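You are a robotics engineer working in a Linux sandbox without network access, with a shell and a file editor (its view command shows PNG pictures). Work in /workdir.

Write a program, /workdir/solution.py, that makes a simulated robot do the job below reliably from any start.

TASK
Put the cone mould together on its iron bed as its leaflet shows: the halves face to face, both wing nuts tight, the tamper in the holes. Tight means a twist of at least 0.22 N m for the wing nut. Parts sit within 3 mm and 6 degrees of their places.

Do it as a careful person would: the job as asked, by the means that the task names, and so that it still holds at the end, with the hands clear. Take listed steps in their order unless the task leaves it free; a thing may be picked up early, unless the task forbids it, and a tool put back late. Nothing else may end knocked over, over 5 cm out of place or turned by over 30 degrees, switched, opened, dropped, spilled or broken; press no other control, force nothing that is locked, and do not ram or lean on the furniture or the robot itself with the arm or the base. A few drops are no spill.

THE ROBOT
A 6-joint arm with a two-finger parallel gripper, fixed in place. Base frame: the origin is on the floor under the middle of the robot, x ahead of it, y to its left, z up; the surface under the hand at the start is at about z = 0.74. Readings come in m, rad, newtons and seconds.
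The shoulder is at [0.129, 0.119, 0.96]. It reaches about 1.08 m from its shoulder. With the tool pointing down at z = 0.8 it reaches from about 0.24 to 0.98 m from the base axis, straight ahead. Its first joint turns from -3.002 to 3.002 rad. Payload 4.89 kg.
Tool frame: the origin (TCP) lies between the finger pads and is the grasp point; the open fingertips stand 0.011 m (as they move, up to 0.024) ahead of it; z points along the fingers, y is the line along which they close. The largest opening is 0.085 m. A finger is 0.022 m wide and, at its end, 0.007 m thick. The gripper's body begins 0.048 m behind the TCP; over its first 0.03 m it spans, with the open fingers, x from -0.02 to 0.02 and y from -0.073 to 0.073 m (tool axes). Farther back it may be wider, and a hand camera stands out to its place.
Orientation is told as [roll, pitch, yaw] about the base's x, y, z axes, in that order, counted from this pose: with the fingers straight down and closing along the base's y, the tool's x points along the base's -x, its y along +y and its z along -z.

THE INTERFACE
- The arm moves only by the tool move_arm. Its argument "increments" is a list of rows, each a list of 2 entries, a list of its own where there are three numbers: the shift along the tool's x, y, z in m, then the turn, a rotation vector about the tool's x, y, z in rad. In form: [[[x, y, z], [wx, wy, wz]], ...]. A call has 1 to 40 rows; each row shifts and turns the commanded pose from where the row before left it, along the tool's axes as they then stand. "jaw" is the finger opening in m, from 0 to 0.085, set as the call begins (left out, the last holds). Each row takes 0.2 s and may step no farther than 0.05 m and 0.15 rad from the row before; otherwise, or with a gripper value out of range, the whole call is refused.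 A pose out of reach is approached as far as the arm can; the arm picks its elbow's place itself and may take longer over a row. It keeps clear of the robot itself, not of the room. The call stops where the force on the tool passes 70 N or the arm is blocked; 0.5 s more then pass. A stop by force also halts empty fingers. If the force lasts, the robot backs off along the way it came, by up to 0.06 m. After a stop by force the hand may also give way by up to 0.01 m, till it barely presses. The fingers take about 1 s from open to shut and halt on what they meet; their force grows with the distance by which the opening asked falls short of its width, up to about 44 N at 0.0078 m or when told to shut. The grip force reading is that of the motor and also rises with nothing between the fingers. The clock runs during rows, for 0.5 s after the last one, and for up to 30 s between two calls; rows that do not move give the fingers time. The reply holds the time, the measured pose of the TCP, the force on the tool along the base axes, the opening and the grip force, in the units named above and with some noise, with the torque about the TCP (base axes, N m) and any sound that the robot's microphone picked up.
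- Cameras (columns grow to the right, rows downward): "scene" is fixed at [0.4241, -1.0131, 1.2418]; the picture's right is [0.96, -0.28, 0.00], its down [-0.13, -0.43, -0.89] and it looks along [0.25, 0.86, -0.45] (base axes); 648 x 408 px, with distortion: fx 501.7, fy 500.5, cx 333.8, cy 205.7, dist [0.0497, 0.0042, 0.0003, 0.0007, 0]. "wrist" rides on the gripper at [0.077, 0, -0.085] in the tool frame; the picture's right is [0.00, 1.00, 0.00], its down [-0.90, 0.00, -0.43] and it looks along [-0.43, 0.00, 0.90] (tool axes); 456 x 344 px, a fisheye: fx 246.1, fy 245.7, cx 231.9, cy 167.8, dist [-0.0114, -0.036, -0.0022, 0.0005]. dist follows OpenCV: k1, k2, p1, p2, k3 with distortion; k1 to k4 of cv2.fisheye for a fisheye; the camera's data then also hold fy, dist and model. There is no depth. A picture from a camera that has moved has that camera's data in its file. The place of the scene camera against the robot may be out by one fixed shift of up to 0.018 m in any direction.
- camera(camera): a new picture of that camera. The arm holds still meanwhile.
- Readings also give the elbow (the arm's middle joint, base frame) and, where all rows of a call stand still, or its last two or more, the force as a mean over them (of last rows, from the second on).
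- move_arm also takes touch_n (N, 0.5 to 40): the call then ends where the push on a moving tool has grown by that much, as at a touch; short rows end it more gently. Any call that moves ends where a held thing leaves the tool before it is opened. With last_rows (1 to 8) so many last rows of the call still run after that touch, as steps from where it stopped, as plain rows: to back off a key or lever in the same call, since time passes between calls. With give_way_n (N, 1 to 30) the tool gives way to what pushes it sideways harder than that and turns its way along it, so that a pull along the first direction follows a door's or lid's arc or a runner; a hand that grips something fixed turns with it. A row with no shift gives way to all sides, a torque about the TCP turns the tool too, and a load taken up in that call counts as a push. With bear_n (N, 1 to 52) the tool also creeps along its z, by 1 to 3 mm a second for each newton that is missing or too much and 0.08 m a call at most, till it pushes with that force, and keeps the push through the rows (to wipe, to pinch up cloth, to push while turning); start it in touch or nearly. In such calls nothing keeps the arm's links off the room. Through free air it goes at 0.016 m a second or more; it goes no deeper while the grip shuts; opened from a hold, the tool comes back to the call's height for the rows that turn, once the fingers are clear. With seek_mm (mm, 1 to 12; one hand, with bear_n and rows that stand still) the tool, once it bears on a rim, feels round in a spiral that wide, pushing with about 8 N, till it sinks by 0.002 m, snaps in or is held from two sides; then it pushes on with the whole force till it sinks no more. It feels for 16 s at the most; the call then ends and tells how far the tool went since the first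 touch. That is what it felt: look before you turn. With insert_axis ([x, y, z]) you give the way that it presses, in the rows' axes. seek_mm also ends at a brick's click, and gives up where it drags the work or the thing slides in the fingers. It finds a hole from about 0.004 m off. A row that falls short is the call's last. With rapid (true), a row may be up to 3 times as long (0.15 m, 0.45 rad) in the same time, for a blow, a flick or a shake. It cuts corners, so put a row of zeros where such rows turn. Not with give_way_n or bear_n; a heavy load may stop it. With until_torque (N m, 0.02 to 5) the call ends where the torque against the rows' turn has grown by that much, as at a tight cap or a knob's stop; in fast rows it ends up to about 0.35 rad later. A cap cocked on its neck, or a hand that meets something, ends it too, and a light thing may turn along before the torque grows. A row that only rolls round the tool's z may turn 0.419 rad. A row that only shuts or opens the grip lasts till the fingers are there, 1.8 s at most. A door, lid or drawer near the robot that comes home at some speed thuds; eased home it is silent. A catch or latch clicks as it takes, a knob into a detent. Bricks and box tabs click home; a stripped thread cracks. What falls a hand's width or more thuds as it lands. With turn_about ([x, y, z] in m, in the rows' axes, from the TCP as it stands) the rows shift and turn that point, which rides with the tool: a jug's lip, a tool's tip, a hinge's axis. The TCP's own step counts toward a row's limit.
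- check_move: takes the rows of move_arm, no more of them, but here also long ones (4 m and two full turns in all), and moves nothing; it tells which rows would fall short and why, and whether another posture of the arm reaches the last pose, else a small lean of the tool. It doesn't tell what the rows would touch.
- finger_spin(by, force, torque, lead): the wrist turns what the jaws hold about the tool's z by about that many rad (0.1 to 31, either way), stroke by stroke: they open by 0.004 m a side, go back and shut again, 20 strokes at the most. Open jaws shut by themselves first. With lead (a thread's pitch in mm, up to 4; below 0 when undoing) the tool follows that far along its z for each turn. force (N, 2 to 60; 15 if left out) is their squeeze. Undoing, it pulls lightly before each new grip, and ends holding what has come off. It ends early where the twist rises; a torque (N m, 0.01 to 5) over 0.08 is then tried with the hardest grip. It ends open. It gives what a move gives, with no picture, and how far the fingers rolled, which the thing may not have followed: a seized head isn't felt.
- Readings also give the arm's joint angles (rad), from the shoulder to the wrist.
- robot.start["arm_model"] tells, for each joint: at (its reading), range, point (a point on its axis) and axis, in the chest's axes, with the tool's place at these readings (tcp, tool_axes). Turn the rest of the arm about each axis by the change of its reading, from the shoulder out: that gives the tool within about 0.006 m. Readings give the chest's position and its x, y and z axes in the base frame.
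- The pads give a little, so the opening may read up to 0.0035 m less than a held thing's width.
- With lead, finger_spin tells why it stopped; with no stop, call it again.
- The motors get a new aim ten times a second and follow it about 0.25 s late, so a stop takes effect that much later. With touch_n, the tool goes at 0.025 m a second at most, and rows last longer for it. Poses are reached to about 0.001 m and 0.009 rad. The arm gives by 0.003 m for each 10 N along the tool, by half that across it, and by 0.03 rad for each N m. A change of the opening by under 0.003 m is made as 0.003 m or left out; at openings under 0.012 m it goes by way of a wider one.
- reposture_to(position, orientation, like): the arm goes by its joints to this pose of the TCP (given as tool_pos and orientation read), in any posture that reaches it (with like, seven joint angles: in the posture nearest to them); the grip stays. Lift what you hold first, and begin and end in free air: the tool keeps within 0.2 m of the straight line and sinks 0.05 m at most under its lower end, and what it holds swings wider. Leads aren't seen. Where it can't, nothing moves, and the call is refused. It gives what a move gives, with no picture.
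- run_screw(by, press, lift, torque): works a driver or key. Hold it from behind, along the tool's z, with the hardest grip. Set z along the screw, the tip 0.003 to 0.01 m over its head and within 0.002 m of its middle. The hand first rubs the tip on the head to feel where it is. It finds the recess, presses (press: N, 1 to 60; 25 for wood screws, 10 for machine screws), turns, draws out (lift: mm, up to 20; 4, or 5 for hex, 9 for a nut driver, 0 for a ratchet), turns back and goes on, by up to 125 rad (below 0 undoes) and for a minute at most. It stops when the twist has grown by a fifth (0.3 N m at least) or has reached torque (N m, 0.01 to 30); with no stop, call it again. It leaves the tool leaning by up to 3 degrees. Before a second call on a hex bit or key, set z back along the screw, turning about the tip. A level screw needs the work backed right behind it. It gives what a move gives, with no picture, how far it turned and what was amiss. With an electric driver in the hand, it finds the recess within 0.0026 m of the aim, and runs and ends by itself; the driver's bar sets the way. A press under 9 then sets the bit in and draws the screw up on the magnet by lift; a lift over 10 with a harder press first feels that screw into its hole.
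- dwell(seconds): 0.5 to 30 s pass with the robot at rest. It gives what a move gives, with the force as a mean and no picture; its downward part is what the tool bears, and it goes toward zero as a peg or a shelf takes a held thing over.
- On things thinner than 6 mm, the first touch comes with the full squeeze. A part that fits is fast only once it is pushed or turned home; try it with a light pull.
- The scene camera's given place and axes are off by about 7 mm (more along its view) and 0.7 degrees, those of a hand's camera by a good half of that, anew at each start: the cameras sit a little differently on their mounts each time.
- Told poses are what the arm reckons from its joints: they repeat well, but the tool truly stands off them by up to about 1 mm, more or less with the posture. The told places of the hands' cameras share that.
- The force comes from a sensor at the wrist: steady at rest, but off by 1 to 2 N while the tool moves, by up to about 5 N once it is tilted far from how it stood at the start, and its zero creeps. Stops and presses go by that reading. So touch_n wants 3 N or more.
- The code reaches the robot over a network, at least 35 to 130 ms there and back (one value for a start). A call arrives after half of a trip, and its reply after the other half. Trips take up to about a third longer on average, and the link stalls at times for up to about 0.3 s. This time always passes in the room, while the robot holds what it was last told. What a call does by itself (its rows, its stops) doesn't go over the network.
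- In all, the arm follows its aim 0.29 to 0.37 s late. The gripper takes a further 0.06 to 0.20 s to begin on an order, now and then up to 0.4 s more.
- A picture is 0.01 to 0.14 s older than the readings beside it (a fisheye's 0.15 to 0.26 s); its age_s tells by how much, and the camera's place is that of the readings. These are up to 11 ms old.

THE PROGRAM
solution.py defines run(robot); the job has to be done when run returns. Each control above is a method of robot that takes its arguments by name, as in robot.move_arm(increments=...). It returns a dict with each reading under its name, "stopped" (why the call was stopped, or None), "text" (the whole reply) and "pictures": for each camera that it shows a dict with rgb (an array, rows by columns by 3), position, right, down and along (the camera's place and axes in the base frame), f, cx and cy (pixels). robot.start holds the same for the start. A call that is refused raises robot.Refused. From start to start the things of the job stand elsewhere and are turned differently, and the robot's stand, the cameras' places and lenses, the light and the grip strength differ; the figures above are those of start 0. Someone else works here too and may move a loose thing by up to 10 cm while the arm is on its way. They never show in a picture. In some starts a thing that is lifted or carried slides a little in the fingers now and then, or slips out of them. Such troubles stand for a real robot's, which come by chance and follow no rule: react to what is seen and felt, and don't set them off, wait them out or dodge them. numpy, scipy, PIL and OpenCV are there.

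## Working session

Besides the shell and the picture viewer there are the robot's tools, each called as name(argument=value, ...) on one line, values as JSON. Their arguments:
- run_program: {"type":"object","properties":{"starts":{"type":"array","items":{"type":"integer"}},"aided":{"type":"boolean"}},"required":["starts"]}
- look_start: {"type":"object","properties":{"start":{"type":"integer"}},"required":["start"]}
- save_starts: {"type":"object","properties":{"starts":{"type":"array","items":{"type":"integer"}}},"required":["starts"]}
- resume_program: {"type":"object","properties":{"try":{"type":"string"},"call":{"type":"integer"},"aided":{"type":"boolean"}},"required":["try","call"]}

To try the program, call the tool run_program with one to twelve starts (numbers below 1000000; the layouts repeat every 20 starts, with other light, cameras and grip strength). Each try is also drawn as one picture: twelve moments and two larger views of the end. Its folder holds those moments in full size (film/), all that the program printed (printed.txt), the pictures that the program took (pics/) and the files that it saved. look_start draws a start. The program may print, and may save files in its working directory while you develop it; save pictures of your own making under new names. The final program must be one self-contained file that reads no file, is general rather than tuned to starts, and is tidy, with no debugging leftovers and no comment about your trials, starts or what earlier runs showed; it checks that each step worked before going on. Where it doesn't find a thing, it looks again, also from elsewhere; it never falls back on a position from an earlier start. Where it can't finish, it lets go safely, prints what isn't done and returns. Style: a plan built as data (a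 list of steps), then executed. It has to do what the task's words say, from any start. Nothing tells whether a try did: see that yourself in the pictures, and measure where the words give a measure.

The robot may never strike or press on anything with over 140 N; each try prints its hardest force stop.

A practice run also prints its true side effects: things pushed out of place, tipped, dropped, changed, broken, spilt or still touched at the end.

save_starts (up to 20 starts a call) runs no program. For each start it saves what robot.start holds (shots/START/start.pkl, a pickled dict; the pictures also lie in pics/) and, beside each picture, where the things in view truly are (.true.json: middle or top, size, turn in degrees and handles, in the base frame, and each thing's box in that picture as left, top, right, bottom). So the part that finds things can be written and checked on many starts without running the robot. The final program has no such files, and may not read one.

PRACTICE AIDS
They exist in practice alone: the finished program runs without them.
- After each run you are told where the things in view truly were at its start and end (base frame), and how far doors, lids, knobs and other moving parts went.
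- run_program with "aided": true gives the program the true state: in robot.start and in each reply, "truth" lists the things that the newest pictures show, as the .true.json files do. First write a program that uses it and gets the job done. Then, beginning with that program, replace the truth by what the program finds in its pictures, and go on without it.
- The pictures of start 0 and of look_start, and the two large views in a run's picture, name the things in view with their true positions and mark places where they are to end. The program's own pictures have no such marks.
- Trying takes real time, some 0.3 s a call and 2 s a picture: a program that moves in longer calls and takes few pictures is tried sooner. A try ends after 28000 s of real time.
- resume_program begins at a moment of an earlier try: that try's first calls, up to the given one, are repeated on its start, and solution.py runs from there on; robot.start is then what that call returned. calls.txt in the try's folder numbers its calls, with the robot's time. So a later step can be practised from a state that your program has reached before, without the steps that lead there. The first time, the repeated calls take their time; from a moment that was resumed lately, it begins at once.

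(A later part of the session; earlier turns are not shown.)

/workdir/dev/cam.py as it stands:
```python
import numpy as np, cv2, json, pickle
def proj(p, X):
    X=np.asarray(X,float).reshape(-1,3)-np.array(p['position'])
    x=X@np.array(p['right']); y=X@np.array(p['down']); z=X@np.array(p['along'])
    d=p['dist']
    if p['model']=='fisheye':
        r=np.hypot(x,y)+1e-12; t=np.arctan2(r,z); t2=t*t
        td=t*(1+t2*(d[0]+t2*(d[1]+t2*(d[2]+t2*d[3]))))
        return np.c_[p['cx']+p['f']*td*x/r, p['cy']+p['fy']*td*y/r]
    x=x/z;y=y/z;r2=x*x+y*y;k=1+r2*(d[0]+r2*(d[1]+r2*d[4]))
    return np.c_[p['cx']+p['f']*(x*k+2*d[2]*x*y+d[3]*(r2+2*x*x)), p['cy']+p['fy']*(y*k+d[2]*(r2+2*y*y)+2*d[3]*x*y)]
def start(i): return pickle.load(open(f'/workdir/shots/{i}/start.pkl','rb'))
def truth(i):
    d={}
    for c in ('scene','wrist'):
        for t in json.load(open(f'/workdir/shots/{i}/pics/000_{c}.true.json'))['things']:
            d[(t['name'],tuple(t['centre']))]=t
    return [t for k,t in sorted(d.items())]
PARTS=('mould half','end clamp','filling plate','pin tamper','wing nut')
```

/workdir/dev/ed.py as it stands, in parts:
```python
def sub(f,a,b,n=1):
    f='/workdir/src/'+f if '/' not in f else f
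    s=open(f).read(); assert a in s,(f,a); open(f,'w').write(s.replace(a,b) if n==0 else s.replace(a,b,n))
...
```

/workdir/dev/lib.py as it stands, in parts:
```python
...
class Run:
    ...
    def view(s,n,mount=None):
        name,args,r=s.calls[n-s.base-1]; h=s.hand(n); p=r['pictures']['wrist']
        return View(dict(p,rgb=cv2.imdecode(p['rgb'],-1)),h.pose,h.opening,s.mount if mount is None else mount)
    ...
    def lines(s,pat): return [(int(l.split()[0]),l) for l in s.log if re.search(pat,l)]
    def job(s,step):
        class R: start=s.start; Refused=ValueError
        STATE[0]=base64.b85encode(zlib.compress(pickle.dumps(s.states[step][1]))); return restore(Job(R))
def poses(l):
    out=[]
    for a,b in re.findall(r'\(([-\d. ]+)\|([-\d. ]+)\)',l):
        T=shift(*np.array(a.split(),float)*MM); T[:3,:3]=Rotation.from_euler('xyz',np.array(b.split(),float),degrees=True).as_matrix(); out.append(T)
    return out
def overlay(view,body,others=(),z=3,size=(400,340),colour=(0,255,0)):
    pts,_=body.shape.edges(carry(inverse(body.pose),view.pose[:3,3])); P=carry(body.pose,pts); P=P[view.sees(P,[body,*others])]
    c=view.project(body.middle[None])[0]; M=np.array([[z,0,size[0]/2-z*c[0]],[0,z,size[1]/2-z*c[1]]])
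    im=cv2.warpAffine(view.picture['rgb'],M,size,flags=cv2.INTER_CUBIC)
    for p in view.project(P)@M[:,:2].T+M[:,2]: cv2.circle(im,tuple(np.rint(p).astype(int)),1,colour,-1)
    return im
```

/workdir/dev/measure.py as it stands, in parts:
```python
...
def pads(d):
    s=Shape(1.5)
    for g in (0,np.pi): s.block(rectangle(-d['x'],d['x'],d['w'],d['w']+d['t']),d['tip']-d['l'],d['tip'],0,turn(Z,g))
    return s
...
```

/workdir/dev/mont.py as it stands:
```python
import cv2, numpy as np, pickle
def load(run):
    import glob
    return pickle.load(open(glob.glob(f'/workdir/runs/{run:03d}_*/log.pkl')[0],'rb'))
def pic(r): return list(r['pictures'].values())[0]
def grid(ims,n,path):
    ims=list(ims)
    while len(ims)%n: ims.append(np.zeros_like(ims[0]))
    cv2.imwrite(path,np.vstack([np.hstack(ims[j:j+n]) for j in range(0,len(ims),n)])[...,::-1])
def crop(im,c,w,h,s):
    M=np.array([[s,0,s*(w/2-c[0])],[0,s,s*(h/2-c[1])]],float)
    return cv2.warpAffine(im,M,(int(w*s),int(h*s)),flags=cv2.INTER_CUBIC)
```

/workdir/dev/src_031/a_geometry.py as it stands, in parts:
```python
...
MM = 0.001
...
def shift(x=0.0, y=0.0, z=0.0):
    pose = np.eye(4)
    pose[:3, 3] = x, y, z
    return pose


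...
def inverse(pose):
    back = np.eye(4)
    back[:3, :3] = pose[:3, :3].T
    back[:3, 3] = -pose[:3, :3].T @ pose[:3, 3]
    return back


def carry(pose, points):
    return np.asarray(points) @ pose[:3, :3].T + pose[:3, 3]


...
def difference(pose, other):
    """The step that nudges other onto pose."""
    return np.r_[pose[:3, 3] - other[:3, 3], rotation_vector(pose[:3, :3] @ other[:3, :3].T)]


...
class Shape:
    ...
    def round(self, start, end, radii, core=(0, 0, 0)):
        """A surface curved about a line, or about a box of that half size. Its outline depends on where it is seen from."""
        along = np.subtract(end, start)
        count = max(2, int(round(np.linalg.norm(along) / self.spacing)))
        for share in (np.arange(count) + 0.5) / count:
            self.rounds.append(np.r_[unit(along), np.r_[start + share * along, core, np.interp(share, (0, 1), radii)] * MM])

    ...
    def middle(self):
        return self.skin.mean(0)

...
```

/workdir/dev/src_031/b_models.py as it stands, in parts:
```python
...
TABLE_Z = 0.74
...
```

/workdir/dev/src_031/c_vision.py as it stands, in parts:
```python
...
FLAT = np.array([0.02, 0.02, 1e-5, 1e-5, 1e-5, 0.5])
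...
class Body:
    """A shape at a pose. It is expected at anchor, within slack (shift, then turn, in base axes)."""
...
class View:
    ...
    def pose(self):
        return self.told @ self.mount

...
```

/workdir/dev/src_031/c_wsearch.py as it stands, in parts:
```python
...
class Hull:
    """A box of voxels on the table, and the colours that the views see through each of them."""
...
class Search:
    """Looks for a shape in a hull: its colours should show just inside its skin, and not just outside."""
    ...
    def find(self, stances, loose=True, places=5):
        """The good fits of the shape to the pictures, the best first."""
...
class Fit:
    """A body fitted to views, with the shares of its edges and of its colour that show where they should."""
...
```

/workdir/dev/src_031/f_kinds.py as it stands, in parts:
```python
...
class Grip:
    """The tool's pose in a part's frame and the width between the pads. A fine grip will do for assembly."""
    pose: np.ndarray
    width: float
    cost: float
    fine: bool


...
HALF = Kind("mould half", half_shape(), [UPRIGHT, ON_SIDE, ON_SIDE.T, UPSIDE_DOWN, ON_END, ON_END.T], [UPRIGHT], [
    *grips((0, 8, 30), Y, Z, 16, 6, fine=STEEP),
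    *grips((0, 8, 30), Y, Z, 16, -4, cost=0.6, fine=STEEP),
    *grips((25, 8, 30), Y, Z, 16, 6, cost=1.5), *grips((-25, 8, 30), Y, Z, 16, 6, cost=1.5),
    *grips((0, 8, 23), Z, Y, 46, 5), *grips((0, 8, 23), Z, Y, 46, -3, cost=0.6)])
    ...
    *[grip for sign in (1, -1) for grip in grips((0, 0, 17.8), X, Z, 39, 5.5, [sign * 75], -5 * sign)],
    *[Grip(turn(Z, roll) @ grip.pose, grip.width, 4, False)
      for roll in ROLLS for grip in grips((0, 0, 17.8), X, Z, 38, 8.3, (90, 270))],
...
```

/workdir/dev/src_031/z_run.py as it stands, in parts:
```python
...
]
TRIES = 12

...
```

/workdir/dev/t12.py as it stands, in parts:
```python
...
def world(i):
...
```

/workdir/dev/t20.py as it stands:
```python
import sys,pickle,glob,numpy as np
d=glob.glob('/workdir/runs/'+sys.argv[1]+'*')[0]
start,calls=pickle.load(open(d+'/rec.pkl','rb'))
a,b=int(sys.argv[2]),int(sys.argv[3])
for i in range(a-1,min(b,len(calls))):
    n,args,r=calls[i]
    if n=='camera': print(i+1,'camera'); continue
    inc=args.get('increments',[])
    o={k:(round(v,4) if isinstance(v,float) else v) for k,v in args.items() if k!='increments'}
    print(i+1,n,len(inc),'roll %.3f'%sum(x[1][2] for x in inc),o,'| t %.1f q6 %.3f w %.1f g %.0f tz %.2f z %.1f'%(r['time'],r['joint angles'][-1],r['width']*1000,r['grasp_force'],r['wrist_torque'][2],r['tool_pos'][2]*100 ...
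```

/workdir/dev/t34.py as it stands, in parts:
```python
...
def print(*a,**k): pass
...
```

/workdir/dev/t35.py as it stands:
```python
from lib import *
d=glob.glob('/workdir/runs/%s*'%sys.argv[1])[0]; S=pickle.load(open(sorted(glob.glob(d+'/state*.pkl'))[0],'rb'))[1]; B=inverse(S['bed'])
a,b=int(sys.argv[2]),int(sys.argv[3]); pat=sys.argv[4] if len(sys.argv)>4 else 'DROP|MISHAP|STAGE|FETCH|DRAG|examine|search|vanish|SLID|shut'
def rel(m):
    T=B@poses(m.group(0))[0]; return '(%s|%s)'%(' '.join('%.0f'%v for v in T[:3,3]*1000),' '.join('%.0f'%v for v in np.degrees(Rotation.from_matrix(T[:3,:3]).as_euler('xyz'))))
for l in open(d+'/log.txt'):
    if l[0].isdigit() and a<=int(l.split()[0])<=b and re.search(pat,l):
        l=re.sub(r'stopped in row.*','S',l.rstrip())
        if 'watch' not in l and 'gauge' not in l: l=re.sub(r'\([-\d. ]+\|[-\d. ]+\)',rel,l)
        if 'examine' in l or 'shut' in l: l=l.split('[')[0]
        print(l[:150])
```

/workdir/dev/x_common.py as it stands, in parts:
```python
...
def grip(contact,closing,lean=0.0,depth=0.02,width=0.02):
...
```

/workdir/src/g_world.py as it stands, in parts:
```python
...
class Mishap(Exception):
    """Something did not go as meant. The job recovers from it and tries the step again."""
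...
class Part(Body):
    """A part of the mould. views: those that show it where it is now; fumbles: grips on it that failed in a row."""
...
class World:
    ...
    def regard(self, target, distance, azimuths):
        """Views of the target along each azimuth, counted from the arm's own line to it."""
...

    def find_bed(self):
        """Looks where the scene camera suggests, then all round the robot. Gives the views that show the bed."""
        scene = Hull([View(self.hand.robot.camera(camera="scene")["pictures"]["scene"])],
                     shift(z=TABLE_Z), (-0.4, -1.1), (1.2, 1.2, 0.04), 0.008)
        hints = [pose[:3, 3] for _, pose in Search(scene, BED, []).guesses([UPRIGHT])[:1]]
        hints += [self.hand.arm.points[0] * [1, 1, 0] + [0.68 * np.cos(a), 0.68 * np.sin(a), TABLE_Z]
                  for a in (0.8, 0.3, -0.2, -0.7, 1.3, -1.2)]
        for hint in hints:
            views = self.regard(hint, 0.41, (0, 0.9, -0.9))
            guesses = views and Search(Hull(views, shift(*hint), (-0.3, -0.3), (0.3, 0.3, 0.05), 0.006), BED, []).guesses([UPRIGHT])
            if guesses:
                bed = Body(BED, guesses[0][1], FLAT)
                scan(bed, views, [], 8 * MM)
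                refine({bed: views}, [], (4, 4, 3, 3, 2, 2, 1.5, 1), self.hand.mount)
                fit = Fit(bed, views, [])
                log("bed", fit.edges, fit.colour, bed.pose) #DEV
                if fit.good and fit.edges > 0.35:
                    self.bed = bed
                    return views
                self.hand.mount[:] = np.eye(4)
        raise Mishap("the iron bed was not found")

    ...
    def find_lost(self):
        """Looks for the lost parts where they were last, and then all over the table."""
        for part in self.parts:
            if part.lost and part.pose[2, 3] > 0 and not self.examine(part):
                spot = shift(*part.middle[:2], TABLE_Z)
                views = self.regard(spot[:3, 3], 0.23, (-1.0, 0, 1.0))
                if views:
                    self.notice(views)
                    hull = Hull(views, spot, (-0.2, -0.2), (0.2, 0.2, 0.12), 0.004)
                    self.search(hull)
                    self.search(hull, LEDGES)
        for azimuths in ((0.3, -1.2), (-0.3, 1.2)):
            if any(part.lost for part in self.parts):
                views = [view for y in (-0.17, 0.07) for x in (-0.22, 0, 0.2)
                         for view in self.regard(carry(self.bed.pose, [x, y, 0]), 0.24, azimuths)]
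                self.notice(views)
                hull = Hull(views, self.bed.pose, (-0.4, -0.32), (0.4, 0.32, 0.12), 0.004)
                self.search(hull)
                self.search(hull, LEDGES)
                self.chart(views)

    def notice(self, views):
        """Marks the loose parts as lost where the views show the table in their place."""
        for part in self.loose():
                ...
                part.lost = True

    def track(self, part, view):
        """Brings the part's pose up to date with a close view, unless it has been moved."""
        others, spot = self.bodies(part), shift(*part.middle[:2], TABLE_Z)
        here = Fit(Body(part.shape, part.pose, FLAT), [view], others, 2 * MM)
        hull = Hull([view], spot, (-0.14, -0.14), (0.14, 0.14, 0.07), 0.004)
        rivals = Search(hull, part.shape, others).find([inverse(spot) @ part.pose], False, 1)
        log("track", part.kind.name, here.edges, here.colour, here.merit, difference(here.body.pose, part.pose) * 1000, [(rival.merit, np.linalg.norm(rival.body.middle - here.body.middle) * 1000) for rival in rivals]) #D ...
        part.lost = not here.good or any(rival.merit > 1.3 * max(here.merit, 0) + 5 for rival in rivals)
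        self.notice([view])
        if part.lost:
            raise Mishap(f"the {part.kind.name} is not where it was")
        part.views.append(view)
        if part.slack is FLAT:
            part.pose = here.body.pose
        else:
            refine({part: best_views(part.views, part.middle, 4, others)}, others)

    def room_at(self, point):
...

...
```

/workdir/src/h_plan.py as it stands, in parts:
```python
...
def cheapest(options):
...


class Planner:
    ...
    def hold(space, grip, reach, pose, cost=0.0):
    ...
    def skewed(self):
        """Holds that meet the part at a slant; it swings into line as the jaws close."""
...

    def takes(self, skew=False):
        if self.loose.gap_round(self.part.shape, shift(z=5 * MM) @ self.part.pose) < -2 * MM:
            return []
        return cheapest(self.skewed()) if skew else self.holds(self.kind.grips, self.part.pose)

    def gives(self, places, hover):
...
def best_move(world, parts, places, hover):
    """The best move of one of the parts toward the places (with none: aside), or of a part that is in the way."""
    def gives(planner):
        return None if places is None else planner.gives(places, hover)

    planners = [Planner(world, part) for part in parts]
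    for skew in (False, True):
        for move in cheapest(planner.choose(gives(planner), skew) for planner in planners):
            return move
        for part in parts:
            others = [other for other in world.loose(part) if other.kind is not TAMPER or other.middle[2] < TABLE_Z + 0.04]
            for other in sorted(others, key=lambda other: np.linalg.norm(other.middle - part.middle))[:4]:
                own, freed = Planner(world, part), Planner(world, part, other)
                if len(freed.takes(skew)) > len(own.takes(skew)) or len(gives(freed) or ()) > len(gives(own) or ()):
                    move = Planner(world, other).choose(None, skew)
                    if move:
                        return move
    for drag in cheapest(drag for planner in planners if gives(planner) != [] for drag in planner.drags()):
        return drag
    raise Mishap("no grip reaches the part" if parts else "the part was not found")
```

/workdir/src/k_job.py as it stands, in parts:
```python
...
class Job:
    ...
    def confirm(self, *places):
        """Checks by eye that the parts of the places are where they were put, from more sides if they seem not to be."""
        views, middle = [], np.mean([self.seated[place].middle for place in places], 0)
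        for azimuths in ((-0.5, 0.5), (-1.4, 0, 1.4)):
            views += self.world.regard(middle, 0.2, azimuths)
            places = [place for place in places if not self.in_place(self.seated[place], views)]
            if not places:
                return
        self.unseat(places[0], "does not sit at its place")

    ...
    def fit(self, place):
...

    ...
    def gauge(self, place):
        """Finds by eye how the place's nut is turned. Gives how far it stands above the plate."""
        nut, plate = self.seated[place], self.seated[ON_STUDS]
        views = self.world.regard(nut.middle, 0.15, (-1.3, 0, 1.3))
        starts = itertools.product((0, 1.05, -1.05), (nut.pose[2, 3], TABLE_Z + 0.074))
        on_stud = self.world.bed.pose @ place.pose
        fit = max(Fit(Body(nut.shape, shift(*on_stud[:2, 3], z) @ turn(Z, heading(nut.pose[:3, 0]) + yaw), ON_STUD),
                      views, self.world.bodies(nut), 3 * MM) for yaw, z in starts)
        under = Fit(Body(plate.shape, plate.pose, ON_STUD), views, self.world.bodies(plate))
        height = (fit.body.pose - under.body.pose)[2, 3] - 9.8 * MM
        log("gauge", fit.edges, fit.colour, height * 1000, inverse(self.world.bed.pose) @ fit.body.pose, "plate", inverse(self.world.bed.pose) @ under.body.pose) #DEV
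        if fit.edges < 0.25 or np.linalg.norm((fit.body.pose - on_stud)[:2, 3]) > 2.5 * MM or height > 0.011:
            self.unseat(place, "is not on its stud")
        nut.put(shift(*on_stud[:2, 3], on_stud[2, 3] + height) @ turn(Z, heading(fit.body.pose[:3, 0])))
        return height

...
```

```bash
cd /workdir/dev; cat t32.py; python t32.py "wing nut" | tail -40
```

```text
from lib import *
import collections
C=collections.defaultdict(list)
for d in sorted(glob.glob('/workdir/runs/026_*')+glob.glob('/workdir/runs/029_*')+glob.glob('/workdir/runs/03[1-9]_*')):
    L=[l.rstrip() for l in open(d+'/log.txt') if l[0].isdigit()]
    for i,l in enumerate(L):
        if re.search(r'(STAGE|FETCH) '+sys.argv[1],l):
            T=poses(l); tilt=[np.degrees(np.arccos(np.clip(-t[2,2],-1,1))) for t in T]; roll=np.degrees(np.arcsin(abs(T[0][2,1])))
            out='?'; w=0
            for m in L[i+1:]:
                if re.search('STAGE|FETCH|==|DRAG',m): break
                if ' shut ' in m: w=float(m.split()[3]); out='ok'
                if 'MISHAP' in m: out=m.split('MISHAP')[1].replace(sys.argv[1],'')[:38]; break
                if ' examine ' in m:
                    P=poses(m)[0]; out='ok up' if P[2,2]>.95 else 'ok side' if abs(P[2,2])<.3 else 'ok other'; break
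            C[(l.split()[1],w,round(tilt[0]/5)*5,round(roll/5)*5,round(tilt[1]/5)*5)].append(out)
for k in sorted(C): print(k,dict(collections.Counter(C[k])))
('FETCH', 39.0, 0, 0, 0) {'ok': 60, ' the arm stopped on its way (stopped i': 5, ' the  has slipped out of the fingers': 2}
('FETCH', 39.0, 10, 0, 10) {'ok': 1}
('STAGE', 0, 0, 0, 55) {' the  is not where it was': 1}
('STAGE', 0, 5, 0, 55) {' the  is not where it was': 1}
('STAGE', 0, 45, 0, 40) {' the  is not where it was': 1}
('STAGE', 0, 50, 0, 40) {' the fingers met something beside the ': 1}
('STAGE', 20.0, 0, 0, 0) {'ok side': 3}
('STAGE', 20.0, 5, 0, 15) {' the  is not between the pads as it sh': 1, 'ok side': 5}
('STAGE', 20.0, 10, 10, 0) {'ok side': 2}
('STAGE', 20.0, 20, 0, 0) {'ok side': 1}
('STAGE', 20.0, 30, 10, 30) {' the  is not between the pads as it sh': 2}
('STAGE', 38.0, 0, 0, 55) {'ok up': 18, ' the arm stopped on its way (stopped i': 5, ' the  is not between the pads as it sh': 4, ' the  has slipped out of the fingers': 1}
('STAGE', 39.0, 0, 0, 30) {'ok side': 6}
('STAGE', 39.0, 0, 0, 55) {' something lies where the  was to be s': 2, 'ok up': 4}
('STAGE', 39.0, 15, 0, 55) {'ok up': 13, ' the arm stopped on its way (stopped i': 1}
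('STAGE', 39.0, 35, 0, 35) {'ok up': 2}
('STAGE', 39.0, 35, 0, 55) {'ok up': 7, ' the  is not between the pads as it sh': 1}
('STAGE', 39.0, 40, 0, 45) {'ok up': 1}
('STAGE', 39.0, 45, 0, 45) {'ok up': 13, ' the arm stopped on its way (stopped i': 2}
('STAGE', 39.0, 50, 0, 40) {'ok up': 4}
('STAGE', 39.0, 50, 0, 45) {'ok up': 1}
```

```bash
cd /workdir/dev; cat lib.py | head -40; cat > t36.py <<'E'
import pickle,glob,numpy as np
for d in sorted(glob.glob('/workdir/runs/029_*')+glob.glob('/workdir/runs/031_*')):
    n,S=pickle.load(open(d+'/state1.pkl','rb'))
    r=[S['room'][np.linalg.norm(S['floor']-T[:2,3],axis=1).argmin()] for T,l,s in S['parts']]
    print(d[-12:],np.round(np.array(r)*1000).astype(int))
E
python t36.py; grep -h -A6 DRAG ../runs/0[23]*/log.txt | cut -c1-200 | head -60
```

```text
import sys,glob,os; sys.path.insert(0,'/workdir/dev')
os.environ['OPENBLAS_NUM_THREADS']='1'
from mont import *
import cam,warnings; warnings.filterwarnings('ignore')
for f in sorted(glob.glob('/workdir/src/[a-z]_*.py'))+['/workdir/dev/devhead.py']: exec(compile(open(f).read(),f,'exec'))
LOUD=True
np.set_printoptions(precision=3,suppress=True,linewidth=170)
def show(T): return f"{(T[:3,3]*1000).round(1)} {np.degrees(Rotation.from_matrix(T[:3,:3]).as_euler('xyz')).round(1)}"
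def label(im,t): im=np.ascontiguousarray(im); cv2.putText(im,str(t),(4,16),0,.55,(255,255,0),1,cv2.LINE_AA); return im
import pickle,re
class Run:
    def __init__(s,name):
        s.dir=glob.glob('/workdir/runs/%s*'%name)[0]; s.start,s.calls=pickle.load(open(s.dir+'/rec.pkl','rb'))
        s.log=[l.rstrip() for l in open(s.dir+'/log.txt') if l[0].isdigit()]; s.base=int(s.log[0].split()[0])
        s.states={int(re.findall(r'state(\d+)',f)[0]):pickle.load(open(f,'rb')) for f in glob.glob(s.dir+'/state*.pkl')}
        s.mount=s.states[max(s.states)][1]['mount']
    def hand(s,n):
        h=Hand.__new__(Hand); k=n-s.base-1
        while k>=0 and s.calls[k][0]=='camera': k-=1
        h.note(s.calls[k][2] if k>=0 else s.start); return h
    def view(s,n,mount=None):
        name,args,r=s.calls[n-s.base-1]; h=s.hand(n); p=r['pictures']['wrist']
        return View(dict(p,rgb=cv2.imdecode(p['rgb'],-1)),h.pose,h.opening,s.mount if mount is None else mount)
    def views(s,n,count,mount=None):
        ks=[k for k in range(n,s.base,-1) if s.calls[k-s.base-1][0]=='camera'][:count]
        return [s.view(k,mount) for k in ks[::-1]]
    def lines(s,pat): return [(int(l.split()[0]),l) for l in s.log if re.search(pat,l)]
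    def job(s,step):
        class R: start=s.start; Refused=ValueError
        STATE[0]=base64.b85encode(zlib.compress(pickle.dumps(s.states[step][1]))); return restore(Job(R))
def poses(l):
    out=[]
    for a,b in re.findall(r'\(([-\d. ]+)\|([-\d. ]+)\)',l):
        T=shift(*np.array(a.split(),float)*MM); T[:3,:3]=Rotation.from_euler('xyz',np.array(b.split(),float),degrees=True).as_matrix(); out.append(T)
    return out
def overlay(view,body,others=(),z=3,size=(400,340),colour=(0,255,0)):
    pts,_=body.shape.edges(carry(inverse(body.pose),view.pose[:3,3])); P=carry(body.pose,pts); P=P[view.sees(P,[body,*others])]
    c=view.project(body.middle[None])[0]; M=np.array([[z,0,size[0]/2-z*c[0]],[0,z,size[1]/2-z*c[1]]])
    im=cv2.warpAffine(view.picture['rgb'],M,size,flags=cv2.INTER_CUBIC)
    for p in view.project(P)@M[:,:2].T+M[:,2]: cv2.circle(im,tuple(np.rint(p).astype(int)),1,colour,-1)
029_start420 [ 47 174 180 156  72  90  84 180]
029_start429 [174  78 207 156 102 115 108  12]
029_start430 [ 78  24  60 156  72 228 156  48]
029_start431 [135 186 180  72  60 138 120 144]
029_start432 [126 159 108  60  60 162 162  54]
029_start433 [150  68  60 156  48 168  72 159]
029_start434 [186  78  96 140 120  91 191 241]
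029_start435 [ 90 162 156  72  72 186 115 186]
029_start436 [102 112 156  60  48  48 180 162]
029_start437 [188 120  96 162  72 216  72 204]
029_start438 [126 199 108  84  72  60  70 197]
029_start439 [ 84 168  78 162  60   0 186 163]
031_start441 [168 186 176  48  48  72 180 120]
031_start442 [ 36 132  72  84  57 124 162 121]
031_start443 [192 113  96 132  96 193  84  48]
031_start444 [121  66  72  72 108  91 180 198]
031_start445 [ 72  90 120 179  72 180 194 176]
031_start446 [126  89 180  36  60 172  66 108]
031_start447 [ 78  46 162  48 120 102 156 186]
031_start448 [144  48  96 168  72  78  66 180]
031_start453 [144  76  60 156  48 168  72 107]
031_start456 [102 131 156  60  54  48 186 162]
031_start457 [124 188 156  96  72 216  72 204]
031_start459 [168  90  72 118  60  89 171 132]
25 DRAG wing nut -1.50 (174.0 670.7 782.2|-180.0 0.0 -157.5) [-35.36 35.36 0.00]
29 dragged [-32.89 34.09 -17.70 -2.93 -3.38 -1.70] [3.80 -5.70 12.20]
36 examine wing nut 0.56 0.92 True (181.3 679.1 747.8|90.0 -18.9 -60.0) [33.01 -32.44 -1.86 -264.23 -177.30 4.43]
36 RESULT wing nut [-2.34 2.91 -2.05] (183.6 676.2 749.7|88.8 -0.7 -60.0) (181.3 679.1 747.8|90.0 -18.9 -60.0)
36 DRAG pin tamper 6.85 (391.2 905.7 780.7|167.7 12.1 -158.8) [19.13 -46.19 0.00]
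40 dragged [19.58 -40.90 3.86 16.06 -1.82 1.26] [-3.00 8.20 16.20]
47 examine pin tamper 0.65 0.87 True (414.6 868.9 749.0|90.0 0.0 -70.2) [1.86 0.75 0.40 -0.00 0.00 -6.63]
47 RESULT pin tamper [21.00 -45.45 0.40] (393.6 914.3 748.6|90.0 0.0 -69.8) (414.6 868.9 749.0|90.0 0.0 -70.2)
47 DRAG end clamp -1.25 (369.5 628.7 798.2|-180.0 0.0 -157.5) [-35.36 35.36 0.00]
51 dragged [-32.98 35.04 0.08 -2.15 -5.23 5.29] [3.30 -4.30 12.50]
58 examine end clamp 0.77 0.96 True (349.1 668.8 740.0|0.0 -0.0 13.4) [2.15 -0.34 -0.00 0.00 0.00 -1.73]
58 RESULT end clamp [-33.21 35.04 -0.00] (382.3 633.8 740.0|0.0 -0.0 13.5) (349.1 668.8 740.0|0.0 -0.0 13.4)
58 DRAG filling plate -1.50 (345.4 508.7 773.9|-180.0 0.0 -157.5) [-35.36 35.36 0.00]
62 dragged [-34.45 34.10 0.38 -0.33 -4.46 -3.70] [2.60 -1.90 11.20]
69 examine filling plate 0.83 0.98 True (312.8 544.0 740.0|0.0 0.0 -42.6) [1.42 -1.64 -0.00 0.00 0.00 0.11]
69 RESULT filling plate [-33.93 33.71 -0.00] (346.8 510.2 740.0|0.0 -0.0 -42.6) (312.8 544.0 740.0|0.0 0.0 -42.6)
69 DRAG mould half -1.05 (223.4 697.8 810.2|-180.0 0.0 -157.5) [-46.19 19.13 0.00]
73 dragged [-43.05 18.94 -0.12 -1.16 -10.23 3.28] [5.60 -2.60 12.30]
80 examine mould half 0.84 0.91 True (189.5 729.6 740.0|-0.0 -0.0 139.4) [3.41 -0.75 -0.00 0.00 -0.00 -0.96]
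80 RESULT mould half [-42.79 18.39 -0.00] (232.3 711.2 740.0|-0.0 0.0 139.4) (189.5 729.6 740.0|-0.0 -0.0 139.4)
80 == 2 take the hand away t 172.60
--
25 DRAG wing nut -1.50 (175.9 671.7 766.4|-180.0 0.0 -157.5) [-35.36 35.36 0.00]
30 dragged [-35.73 35.97 0.26 3.54 -0.70 0.30] [-0.20 0.20 0.20]
37 examine wing nut 0.55 0.96 True (145.6 715.2 747.8|90.0 -18.9 -60.8) [-2.63 3.74 -1.86 -265.44 -175.49 -9.17]
37 RESULT wing nut [-38.04 39.19 -2.05] (183.6 676.2 749.7|88.8 -0.7 -60.0) (145.6 715.2 747.8|90.0 -18.9 -60.8)
37 DRAG wing nut -1.50 (137.9 710.9 766.4|-180.0 0.0 -157.5) [-19.13 46.19 0.00]
42 dragged [0.72 2.08 3.96 -3.08 -5.61 3.29] [-0.80 0.10 0.30]
49 examine wing nut 0.53 0.95 False (154.7 716.2 740.4|0.8 -1.7 166.6) [28.19 -45.20 -7.39 1426.31 1385.10 -1977.21]
49 RESULT wing nut [17.07 5.39 1.47] (145.6 715.2 747.8|90.0 -18.9 -60.8) (154.7 716.2 740.4|0.8 -1.7 166.6)
49 DRAG end clamp -1.25 (369.5 628.7 798.2|-180.0 0.0 -157.5) [-35.36 35.36 0.00]
53 dragged [-33.78 35.34 0.28 -0.69 -3.54 3.30] [1.80 -3.70 12.60]
60 examine end clamp 0.77 0.95 True (348.7 669.3 740.0|0.0 -0.0 13.4) [1.80 0.20 0.00 0.00 -0.00 -1.60]
60 RESULT end clamp [-33.56 35.57 0.00] (382.3 633.8 740.0|0.0 -0.0 13.5) (348.7 669.3 740.0|0.0 -0.0 13.4)
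60 == 2 take the hand away t 126.90
--
142 DRAG mould half -0.59 (421.0 647.0 831.2|-180.0 0.0 -157.5) [-35.36 -35.36 0.00]
146 dragged [-35.64 -35.81 -21.08 -1.85 -0.77 0.30] [0.30 -0.20 0.50]
153 examine mould half 0.53 0.78 False (428.3 653.6 776.5|-91.0 0.1 131.7) [36.44 34.53 17.79 1143.12 -1300.87 22.84]
153 DRAG mould half -0.68 (411.2 641.1 800.8|-180.0 0.0 -157.5) [-35.36 -35.36 0.00]
157 dragged [-35.24 -35.69 -17.01 2.61 -1.08 0.30] [1.20 -0.50 5.50]
164 examine mould half 0.54 0.91 False (408.3 633.4 771.0|-109.9 0.6 134.6) [15.30 15.13 -5.50 220.35 -245.80 52.85]
164 STAGE mould half 25.07 (402.9 603.4 772.3|153.1 -41.1 153.2) -> (243.3 588.7 813.6|180.0 45.0 -90.0)
167 track mould half 0.58 0.91 73.59 [-0.08 -0.29 0.00 0.00 0.00 -0.04] [[73.49 0.01]]
172 shut 46.80 46.00 22.10 [-0.81 -0.23 -0.76 0.36 -0.23 3.65] [0.20 -3.20 -2.10]
177 watch 0.30 0.33  (-1.9 0.0 1.3|-0.0 1.0 0.0)
--
984 DRAG wing nut 10.30 (264.6 1019.2 771.6|-154.2 23.5 -62.0) [-19.13 -46.19 0.00]
986 MISHAP the fingers met something beside the wing nut
986 == 11 screw on the second wing nut t 2589.00
1000 search wing nut 0.34 0.57 False (184.6 1120.8 757.0|134.8 11.5 138.3)
1000 search wing nut 0.32 0.63 False (226.9 1088.2 751.6|70.6 41.1 21.4)
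1000 search wing nut 0.37 0.59 False (194.9 1110.3 757.2|134.6 18.1 131.1)
1000 search wing nut 0.36 0.62 False (213.0 1091.1 759.3|135.8 7.8 141.6)
```

```bash
cd /workdir/dev; cat > t37.py <<'E'
import pickle,glob,numpy as np,cv2,sys
ims=[]
for name in sys.argv[1:]:
    d=glob.glob('/workdir/runs/'+name+'*')[0]
    n,S=pickle.load(open(d+'/state1.pkl','rb'))
    B=np.linalg.inv(S['bed']); f=lambda p:(int(450+1000*(B[:2,:2]@p[:2]+B[:2,3])[0]),int(350-1000*(B[:2,:2]@p[:2]+B[:2,3])[1]))
    im=np.zeros((700,900,3),np.uint8)
    for p,r in zip(S['floor'],S['room']): cv2.circle(im,f(p),6,(int(min(255,r*2000)),)*3,-1)
    for p in S['strays']: cv2.circle(im,f(p),2,(0,0,255),-1)
    for i,(T,l,s) in enumerate(S['parts']): cv2.putText(im,'hhccptnn'[i],f(T[:3,3]),0,.8,(0,255,0),2)
    ims.append(cv2.resize(im,None,fx=.6,fy=.6))
cv2.imwrite('/workdir/v/a.png',np.hstack(ims))
E
python t37.py 029_start429 031_start443
```

```text
(no output)
```

View /workdir/v/a.png

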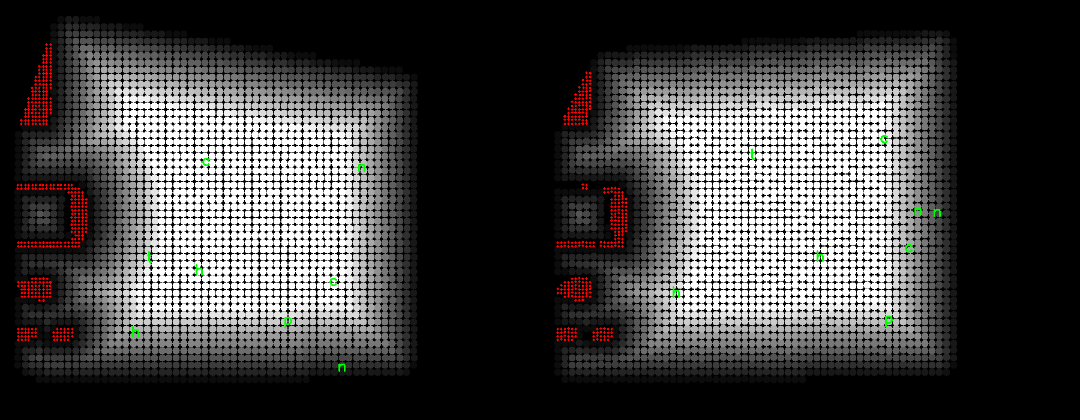

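```bash
cd /workdir/dev; python t35.py 029_start429 0 700 "nut|MISHAP|==" | cut -c1-210 | head -50; ls ../runs/029_start429* ../shots | head -60
```

```text
../runs/029_start429:
calls.txt
film
film.png
log.txt
pics
printed.txt
rec.pkl
solution.py
state0.pkl
state1.pkl
state10.pkl
state11.pkl
state12.pkl
state13.pkl
state14.pkl
state2.pkl
state3.pkl
state4.pkl
state5.pkl
state6.pkl
state7.pkl
state8.pkl
state9.pkl

../shots:
0
1
10
11
12
13
14
15
16
17
18
19
2
3
4
5
6
7
8
9Traceback (most recent call last):
  File "/workdir/dev/t35.py", line 2, in <module>
    d=glob.glob('/workdir/runs/%s*'%sys.argv[1])[0]; S=pickle.load(open(sorted(glob.glob(d+'/state*.pkl'))[0],'rb'))[1]; B=inverse(S['bed'])
                                                                                                                           ~~~~~~~^^^^^^^^^^
  File "/workdir/src/a_geometry.py", line 32, in inverse
    back[:3, :3] = pose[:3, :3].T
                   ~~~~^^^^^^^^
TypeError: 'NoneType' object is not subscriptable
```

```bash
cd /workdir/dev; python t35.py 033_start443 730 800 | cut -c1-230 | head -50; python t20.py 033_start443 770 782 260
```

```text
738 examine wing nut 0.40 0.89 True (-69 -153 0|0 0 88) 
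738 FETCH wing nut 0.87 (-69 -153 30|-180 -0 178) -> (88 0 107|180 0 -60)
745 shut 38.90 39.00 22.10 
750 DROP wing nut [0.08 -2.76 11.25]
752 MISHAP the wing nut has slipped out of the fingers
766 search wing nut 0.33 0.64 False (244 -26 3|23 1 -89)
772 examine wing nut 0.56 0.92 True (235 -33 8|90 -19 147) 
772 STAGE wing nut 24.39 (244 -18 23|-180 0 57) -> (119 -143 27|161 -54 -180)
779 shut 15.80 38.00 22.90 
780 MISHAP the wing nut is not between the pads as it should be
794 search wing nut 0.50 0.87 False (245 148 79|98 -24 -92)
800 search wing nut 0.35 0.90 False (242 150 78|93 -27 -70)
770 move_arm 8 roll 0.580 {'jaw': 0.085} | t 2087.4 q6 0.192 w 85.3 g 0 tz 0.07 z 869.3 
771 camera
772 move_arm 5 roll -0.291 {'jaw': 0.085} | t 2089.2 q6 -0.140 w 85.3 g 0 tz 0.05 z 870.4 
773 camera
774 move_arm 5 roll -0.290 {'jaw': 0.085} | t 2091.1 q6 -0.468 w 85.3 g 0 tz 0.06 z 869.9 
775 camera
776 move_arm 13 roll 0.560 {'jaw': 0.085} | t 2098.9 q6 0.113 w 85.3 g 0 tz 0.01 z 871.8 
777 camera
778 move_arm 15 roll -1.501 {'jaw': 0.085} | t 2102.9 q6 -1.428 w 85.3 g 0 tz 0.00 z 871.8 
779 camera
780 move_arm 28 roll 1.798 {'jaw': 0.085} | t 2109.4 q6 0.073 w 85.3 g 0 tz 0.00 z 871.6 
781 camera
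782 move_arm 15 roll -1.499 {'jaw': 0.085} | t 2113.4 q6 -1.470 w 85.3 g 0 tz 0.00 z 870.8 
```

```bash
cd /workdir/dev; sed -i "s/sorted(glob.glob(d+'\/state\*.pkl'))\[0\]/sorted(glob.glob(d+'\/state*.pkl'))[-1]/" t35.py; python t35.py 029_start429 0 700 "nut|MISHAP|==" | cut -c1-210 | head -50; cat t20.py; python t20.py 033_start443 764 770 260; cat ../shots/9/pics/*wrist.true.json | head -c 600
```

```text
0 == 0 find the bed and the parts t 0.00
25 search wing nut 0.53 0.98 True (145 64 8|90 -0 -79)
25 search wing nut 0.71 0.99 False (113 -269 10|95 -0 180)
25 == 1 lay the nuts and the tamper ready t 42.20
25 STAGE wing nut 14.46 (128 61 26|-180 15 -169) -> (187 -145 26|-180 -53 135)
27 track wing nut 0.46 0.94 16.21 [1.24 -0.43 0.00 0.00 0.00 33.94] [[15.77 0.01]]
46 examine wing nut 0.40 0.94 False (181 -140 1|-0 -0 41) 
88 == 2 stand the first half in the bed t 215.70
110 == 3 stand the second half before it t 268.10
132 == 4 close the halves face to face t 308.70
148 == 5 put on the first end clamp t 349.30
168 == 6 slide the halves up to it t 396.90
175 == 7 put on the second end clamp t 420.30
195 == 8 check the halves and the clamps t 469.10
205 == 9 put on the filling plate t 489.30
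225 == 10 screw on the first wing nut t 534.60
225 FETCH wing nut 0.87 (181 -140 30|-180 -0 -49) -> (-88 0 107|-180 -0 -120)
227 track wing nut 0.37 0.93 3.11 [0.14 0.01 0.00 -0.00 0.00 3.97] [[2.86 0.05]]
279 == 11 screw on the second wing nut t 679.80
279 STAGE wing nut 12.62 (113 -240 24|-180 -50 -90) -> (108 -167 28|180 45 -90)
281 track wing nut 0.57 0.98 28.99 [-0.02 -0.20 -0.00 0.00 -0.00 9.39] [[29.07 0.01]]
300 examine wing nut 0.35 0.88 True (108 -149 0|-0 0 1) 
300 MISHAP the wing nut does not lie where it was left
300 == 11 screw on the second wing nut t 738.80
308 examine wing nut 0.36 0.90 False (106 -148 -0|-3 -8 -176) 
314 search wing nut 0.41 0.93 False (108 -148 -1|6 3 1)
320 examine wing nut 0.38 0.90 True (108 -149 0|0 -0 -179) 
320 FETCH wing nut 0.87 (108 -149 30|180 -0 -89) -> (88 0 107|-180 0 150)
322 track wing nut 0.33 0.74 -2.56 [-0.34 -0.14 0.00 0.00 -0.00 -53.55] [[-2.03 0.01]]
374 == 12 tighten both wing nuts t 942.80
462 == 13 stand the tamper in the holes t 1273.30
484 == 14 take the hand away t 1321.00
import sys,pickle,glob,numpy as np
d=glob.glob('/workdir/runs/'+sys.argv[1]+'*')[0]
start,calls=pickle.load(open(d+'/rec.pkl','rb'))
a,b=int(sys.argv[2]),int(sys.argv[3])
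for i in range(a-1,min(b,len(calls))):
    n,args,r=calls[i]
    if n=='camera': print(i+1,'camera'); continue
    inc=args.get('increments',[])
    o={k:(round(v,4) if isinstance(v,float) else v) for k,v in args.items() if k!='increments'}
    print(i+1,n,len(inc),'roll %.3f'%sum(x[1][2] for x in inc),o,'| t %.1f q6 %.3f w %.1f g %.0f tz %.2f z %.1f'%(r['time'],r['joint angles'][-1],r['width']*1000,r['grasp_force'],r['wrist_torque'][2],r['tool_pos'][2]*1000),(r.get('stopped') or '')[:int(sys.argv[4]) if len(sys.argv)>4 else 150])
764 move_arm 20 roll -1.449 {'jaw': 0.085} | t 2077.3 q6 0.201 w 85.3 g 0 tz 0.10 z 849.0 
765 camera
766 move_arm 5 roll -0.290 {'jaw': 0.085} | t 2079.1 q6 -0.138 w 85.3 g 0 tz 0.08 z 849.1 
767 camera
768 move_arm 5 roll -0.290 {'jaw': 0.085} | t 2081.0 q6 -0.480 w 85.3 g 0 tz 0.09 z 849.2 
769 camera
770 move_arm 8 roll 0.580 {'jaw': 0.085} | t 2087.4 q6 0.192 w 85.3 g 0 tz 0.07 z 869.3 
{"time_s": 0.0, "things": [{"name": "mould half", "centre": [0.119, 0.738, 0.763], "size": [0.112, 0.016, 0.046], "yaw": 163.0, "tilt": 0, "foot_top_z": [0.74, 0.786], "box": [341, 69, 388, 132]}, {"name": "end clamp", "centre": [0.413, 0.588, 0.757], "size": [0.056, 0.048, 0.034], "yaw": -81.0, "tilt": 0, "foot_top_z": [0.74, 0.774], "box": [265, 211, 294, 240]}, {"name": "mould half", "centre": [0.276, 0.739, 0.763], "size": [0.112, 0.016, 0.046], "yaw": -124.0, "tilt": 0, "foot_top_z": [0.74, 0.786], "box": [329, 151, 373, 193]}, {"name": "end clamp", "centre": [0.4, 0.878, 0.757], "size": 
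```

```bash
cd /workdir/dev; python t35.py 033_start443 165 310 | cut -c1-200
```

```text
172 shut 46.80 46.00 22.10 
187 examine mould half 0.54 0.93 False (-87 -152 56|-134 90 91) 
187 STAGE mould half 12.74 (-111 -188 69|-180 -45 45) -> (-87 -183 43|180 45 -45)
189 MISHAP the mould half is not where it was
198 examine mould half 0.49 0.93 True (-87 -152 56|-134 90 91) 
202 STAGE mould half 12.74 (-111 -188 69|180 45 -135) -> (-105 -183 43|-180 -45 45)
204 MISHAP the mould half is not where it was
212 examine mould half 0.49 0.93 True (-86 -152 56|-134 90 91) 
216 STAGE mould half 12.74 (-111 -188 69|180 45 -135) -> (-105 -183 43|-180 -45 45)
218 MISHAP the mould half is not where it was
226 examine mould half 0.51 0.93 True (-87 -152 56|-134 90 91) 
230 STAGE mould half 12.74 (-111 -188 69|-180 -45 45) -> (-87 -183 43|180 45 -45)
232 MISHAP the mould half is not where it was
241 examine mould half 0.54 0.93 True (-87 -152 56|-134 90 91) 
245 STAGE mould half 12.74 (-111 -188 69|180 45 -135) -> (-105 -183 43|-180 -45 45)
252 shut 15.80 16.00 17.40 
267 examine mould half 0.68 0.95 True (-102 -168 46|-180 0 45) 
267 STAGE mould half 23.89 (-87 -164 29|180 -45 -135) -> (-90 -174 69|180 45 0)
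274 shut 15.80 16.00 18.40 
288 examine mould half 0.57 0.94 True (-73 -182 56|0 -90 0) 
288 STAGE mould half 12.74 (-116 -174 69|-180 45 -180) -> (-105 -165 43|180 -45 -45)
290 MISHAP the mould half is not where it was
298 examine mould half 0.55 0.93 True (-73 -182 56|1 -90 0) 
302 STAGE mould half 12.74 (-116 -174 69|-180 45 -179) -> (-105 -165 43|180 -45 -45)
309 shut 15.80 16.00 18.10 
```

```bash
cd /workdir/dev; cat > t38.py <<'E'
from lib import *
R=Run('033_start443'); J=R.job(min(R.states)); W=J.world
ims=[]
for n in (189,204,218,232,290):
    T=poses([l for k,l in R.lines('examine mould half') if k<n][-1])[0]
    k=[k for k in range(n,n-5,-1) if R.calls[k-R.base-1][0]=='camera'][0]
    v=R.view(k); part=Part(HALF.shape,T,kind=HALF); others=[W.bed,W.rest]
    spot=shift(*part.middle[:2],TABLE_Z)
    here=Fit(Body(part.shape,part.pose,FLAT),[v],others,2*MM)
    hull=Hull([v],spot,(-.14,-.14),(.14,.14,.07),.004)
    for r in Search(hull,part.shape,others).find([inverse(spot)@T],False,1):
        print(n,here.merit,r.merit,difference(here.body.pose,T)*1000,difference(r.body.pose,T)*1000)
        ims.append(np.vstack([overlay(v,here.body,z=1.5,size=(300,300)),overlay(v,r.body,z=1.5,size=(300,300))]))
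cv2.imwrite('/workdir/v/a.png',np.hstack(ims)[...,::-1])
E
python t38.py
```

```text
189 19.433209646740032 40.21345890725233 [ 0.226  0.305  0.    -0.     0.     1.421] [ -45.974  -16.516    0.      -0.      -0.    3140.818]
204 35.229089254298515 54.71410392145832 [-1.071  2.613 -0.    -0.    -0.    65.154] [  -45.855   -16.378    -0.       -0.        0.    -3076.612]
218 8.35530165973995 54.893174202022536 [-1.343  3.085 -0.    -0.    -0.    68.937] [ -46.783  -16.219   -0.       0.      -0.    3091.596]
232 18.972444802345045 37.32628624833541 [ 0.111  0.215  0.    -0.     0.     3.945] [  -46.07    -16.644     0.        0.        0.    -3139.739]
290 37.88116554314979 46.511051048374064 [ -2.332  -0.707  -0.001   0.     -0.    -52.169] [ -21.061   43.588   -0.      -0.      -0.    3093.615]
```

View /workdir/v/a.png

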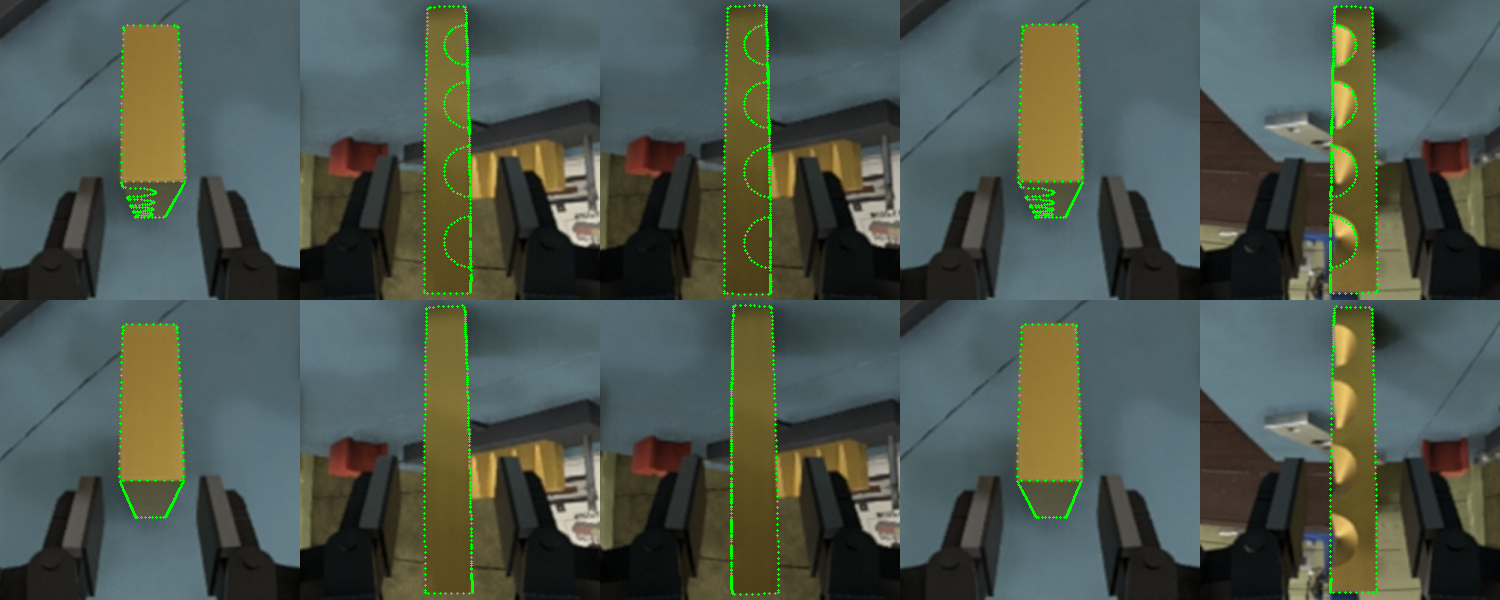

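```bash
cd /workdir/dev; cat ed.py; cp -r ../src src_033; python - <<'E'
from ed import *
sub('g_world','''        rivals = Search(hull, part.shape, others).find([inverse(spot) @ part.pose], False, 1)
''','''        rivals = [fit for fit in Search(hull, part.shape, others).find([inverse(spot) @ part.pose], False, 1)
                  if cKDTree(here.body.cloud).query(fit.body.cloud)[0].max() > 6 * MM]
''')
sub('g_world','''    def find_bed(self):''','''    def inspect(self, target, distance, azimuths):
        """As regard, for a check that cannot do without a view."""
        views = self.regard(target, distance, azimuths)
        if not views:
            raise Mishap("the camera gets no view of the work")
        return views

    def find_bed(self):''')
sub('g_world','''                         for view in self.regard(carry(self.bed.pose, [x, y, 0]), 0.24, azimuths)]
                self.notice(views)''','''                         for view in self.regard(carry(self.bed.pose, [x, y, 0]), 0.24, azimuths)]
                views = views or self.inspect(self.bed.pose[:3, 3], 0.41, (0, 0.9, -0.9))
                self.notice(views)''')
sub('k_job','views += self.world.regard(middle, 0.2, azimuths)','views += self.world.inspect(middle, 0.2, azimuths)')
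sub('k_job','views = self.world.regard(nut.middle, 0.15','views = self.world.inspect(nut.middle, 0.15')
sub('h_plan','''    raise Mishap("no grip reaches the part" if parts''','''    for part in parts:
        part.lost = True
    raise Mishap("no grip reaches the part" if parts''')
sub('h_plan','''        return cheapest(self.skewed()) if skew else self.holds(self.kind.grips, self.part.pose)
''','''        roomy = self.world.room_at(self.part.middle) > 0.05
        holds = cheapest(self.skewed()) if skew else self.holds(self.kind.grips, self.part.pose)
        return [hold for hold in holds if roomy or not hold.grip.shaky]
''')
sub('h_plan','''    def takes(self, skew=False):
''','''    def takes(self, skew=False):
        """The holds on the part where it lies: none under another part, and no shaky one near the table's edge."""
''')
sub('f_kinds','''A fine grip will do for assembly."""
    pose: np.ndarray
    width: float
    cost: float
    fine: bool
''','''
    A fine grip will do for assembly; from a shaky one the part may spring away."""
    pose: np.ndarray
    width: float
    cost: float
    fine: bool
    shaky: bool = False
''')
sub('f_kinds','between the pads. \n','between the pads.\n\n')
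sub('f_kinds','grip.width, 4, False)','grip.width, 4, fine=False, shaky=True)')
sub('z_run','TRIES = 12','TRIES = 20')
E
sed -n 1,20p ../src/f_kinds.py
```

```text
def sub(f,a,b,n=1):
    f='/workdir/src/'+f if '/' not in f else f
    s=open(f).read(); assert a in s,(f,a); open(f,'w').write(s.replace(a,b) if n==0 else s.replace(a,b,n))
def cut(f,a,b,new):
    f='/workdir/src/'+f if '/' not in f else f
    s=open(f).read(); i=s.index(a); j=len(s) if b is None else s.index(b,i+1); open(f,'w').write(s[:i]+new+s[j:])


# ------------------------------------------------------------------ how the parts lie and are held

@dataclass(eq=False)
class Grip:
    """The tool's pose in a part's frame and the width between the pads. A fine grip will do for assembly."""
    pose: np.ndarray
    width: float
    cost: float
    fine: bool


def grips(centre, closing, side, width, depth, angles=range(0, 360, 15), aside=0.0, cost=0.0, fine=()):
    """The hand comes from the side, turned by each angle about the closing axis, till its tips are depth past the centre."""
    frame = shift(*np.multiply(centre, MM))
    frame[:3, :3] = np.c_[np.cross(side, closing), closing, -side]
    tips = shift(aside * MM, 0, depth * MM - tip_depth(width * MM))
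    return [Grip(frame @ turn(Y, np.radians(angle)) @ tips @ flip, width * MM, cost, angle in fine)
            for angle in angles for flip in (np.eye(4), HALF_TURN)]Traceback (most recent call last):
  File "<stdin>", line 2, in <module>
  File "/workdir/dev/ed.py", line 3, in sub
    s=open(f).read(); assert a in s,(f,a); open(f,'w').write(s.replace(a,b) if n==0 else s.replace(a,b,n))
      ~~~~^^^
FileNotFoundError: [Errno 2] No such file or directory: '/workdir/src/g_world'
```

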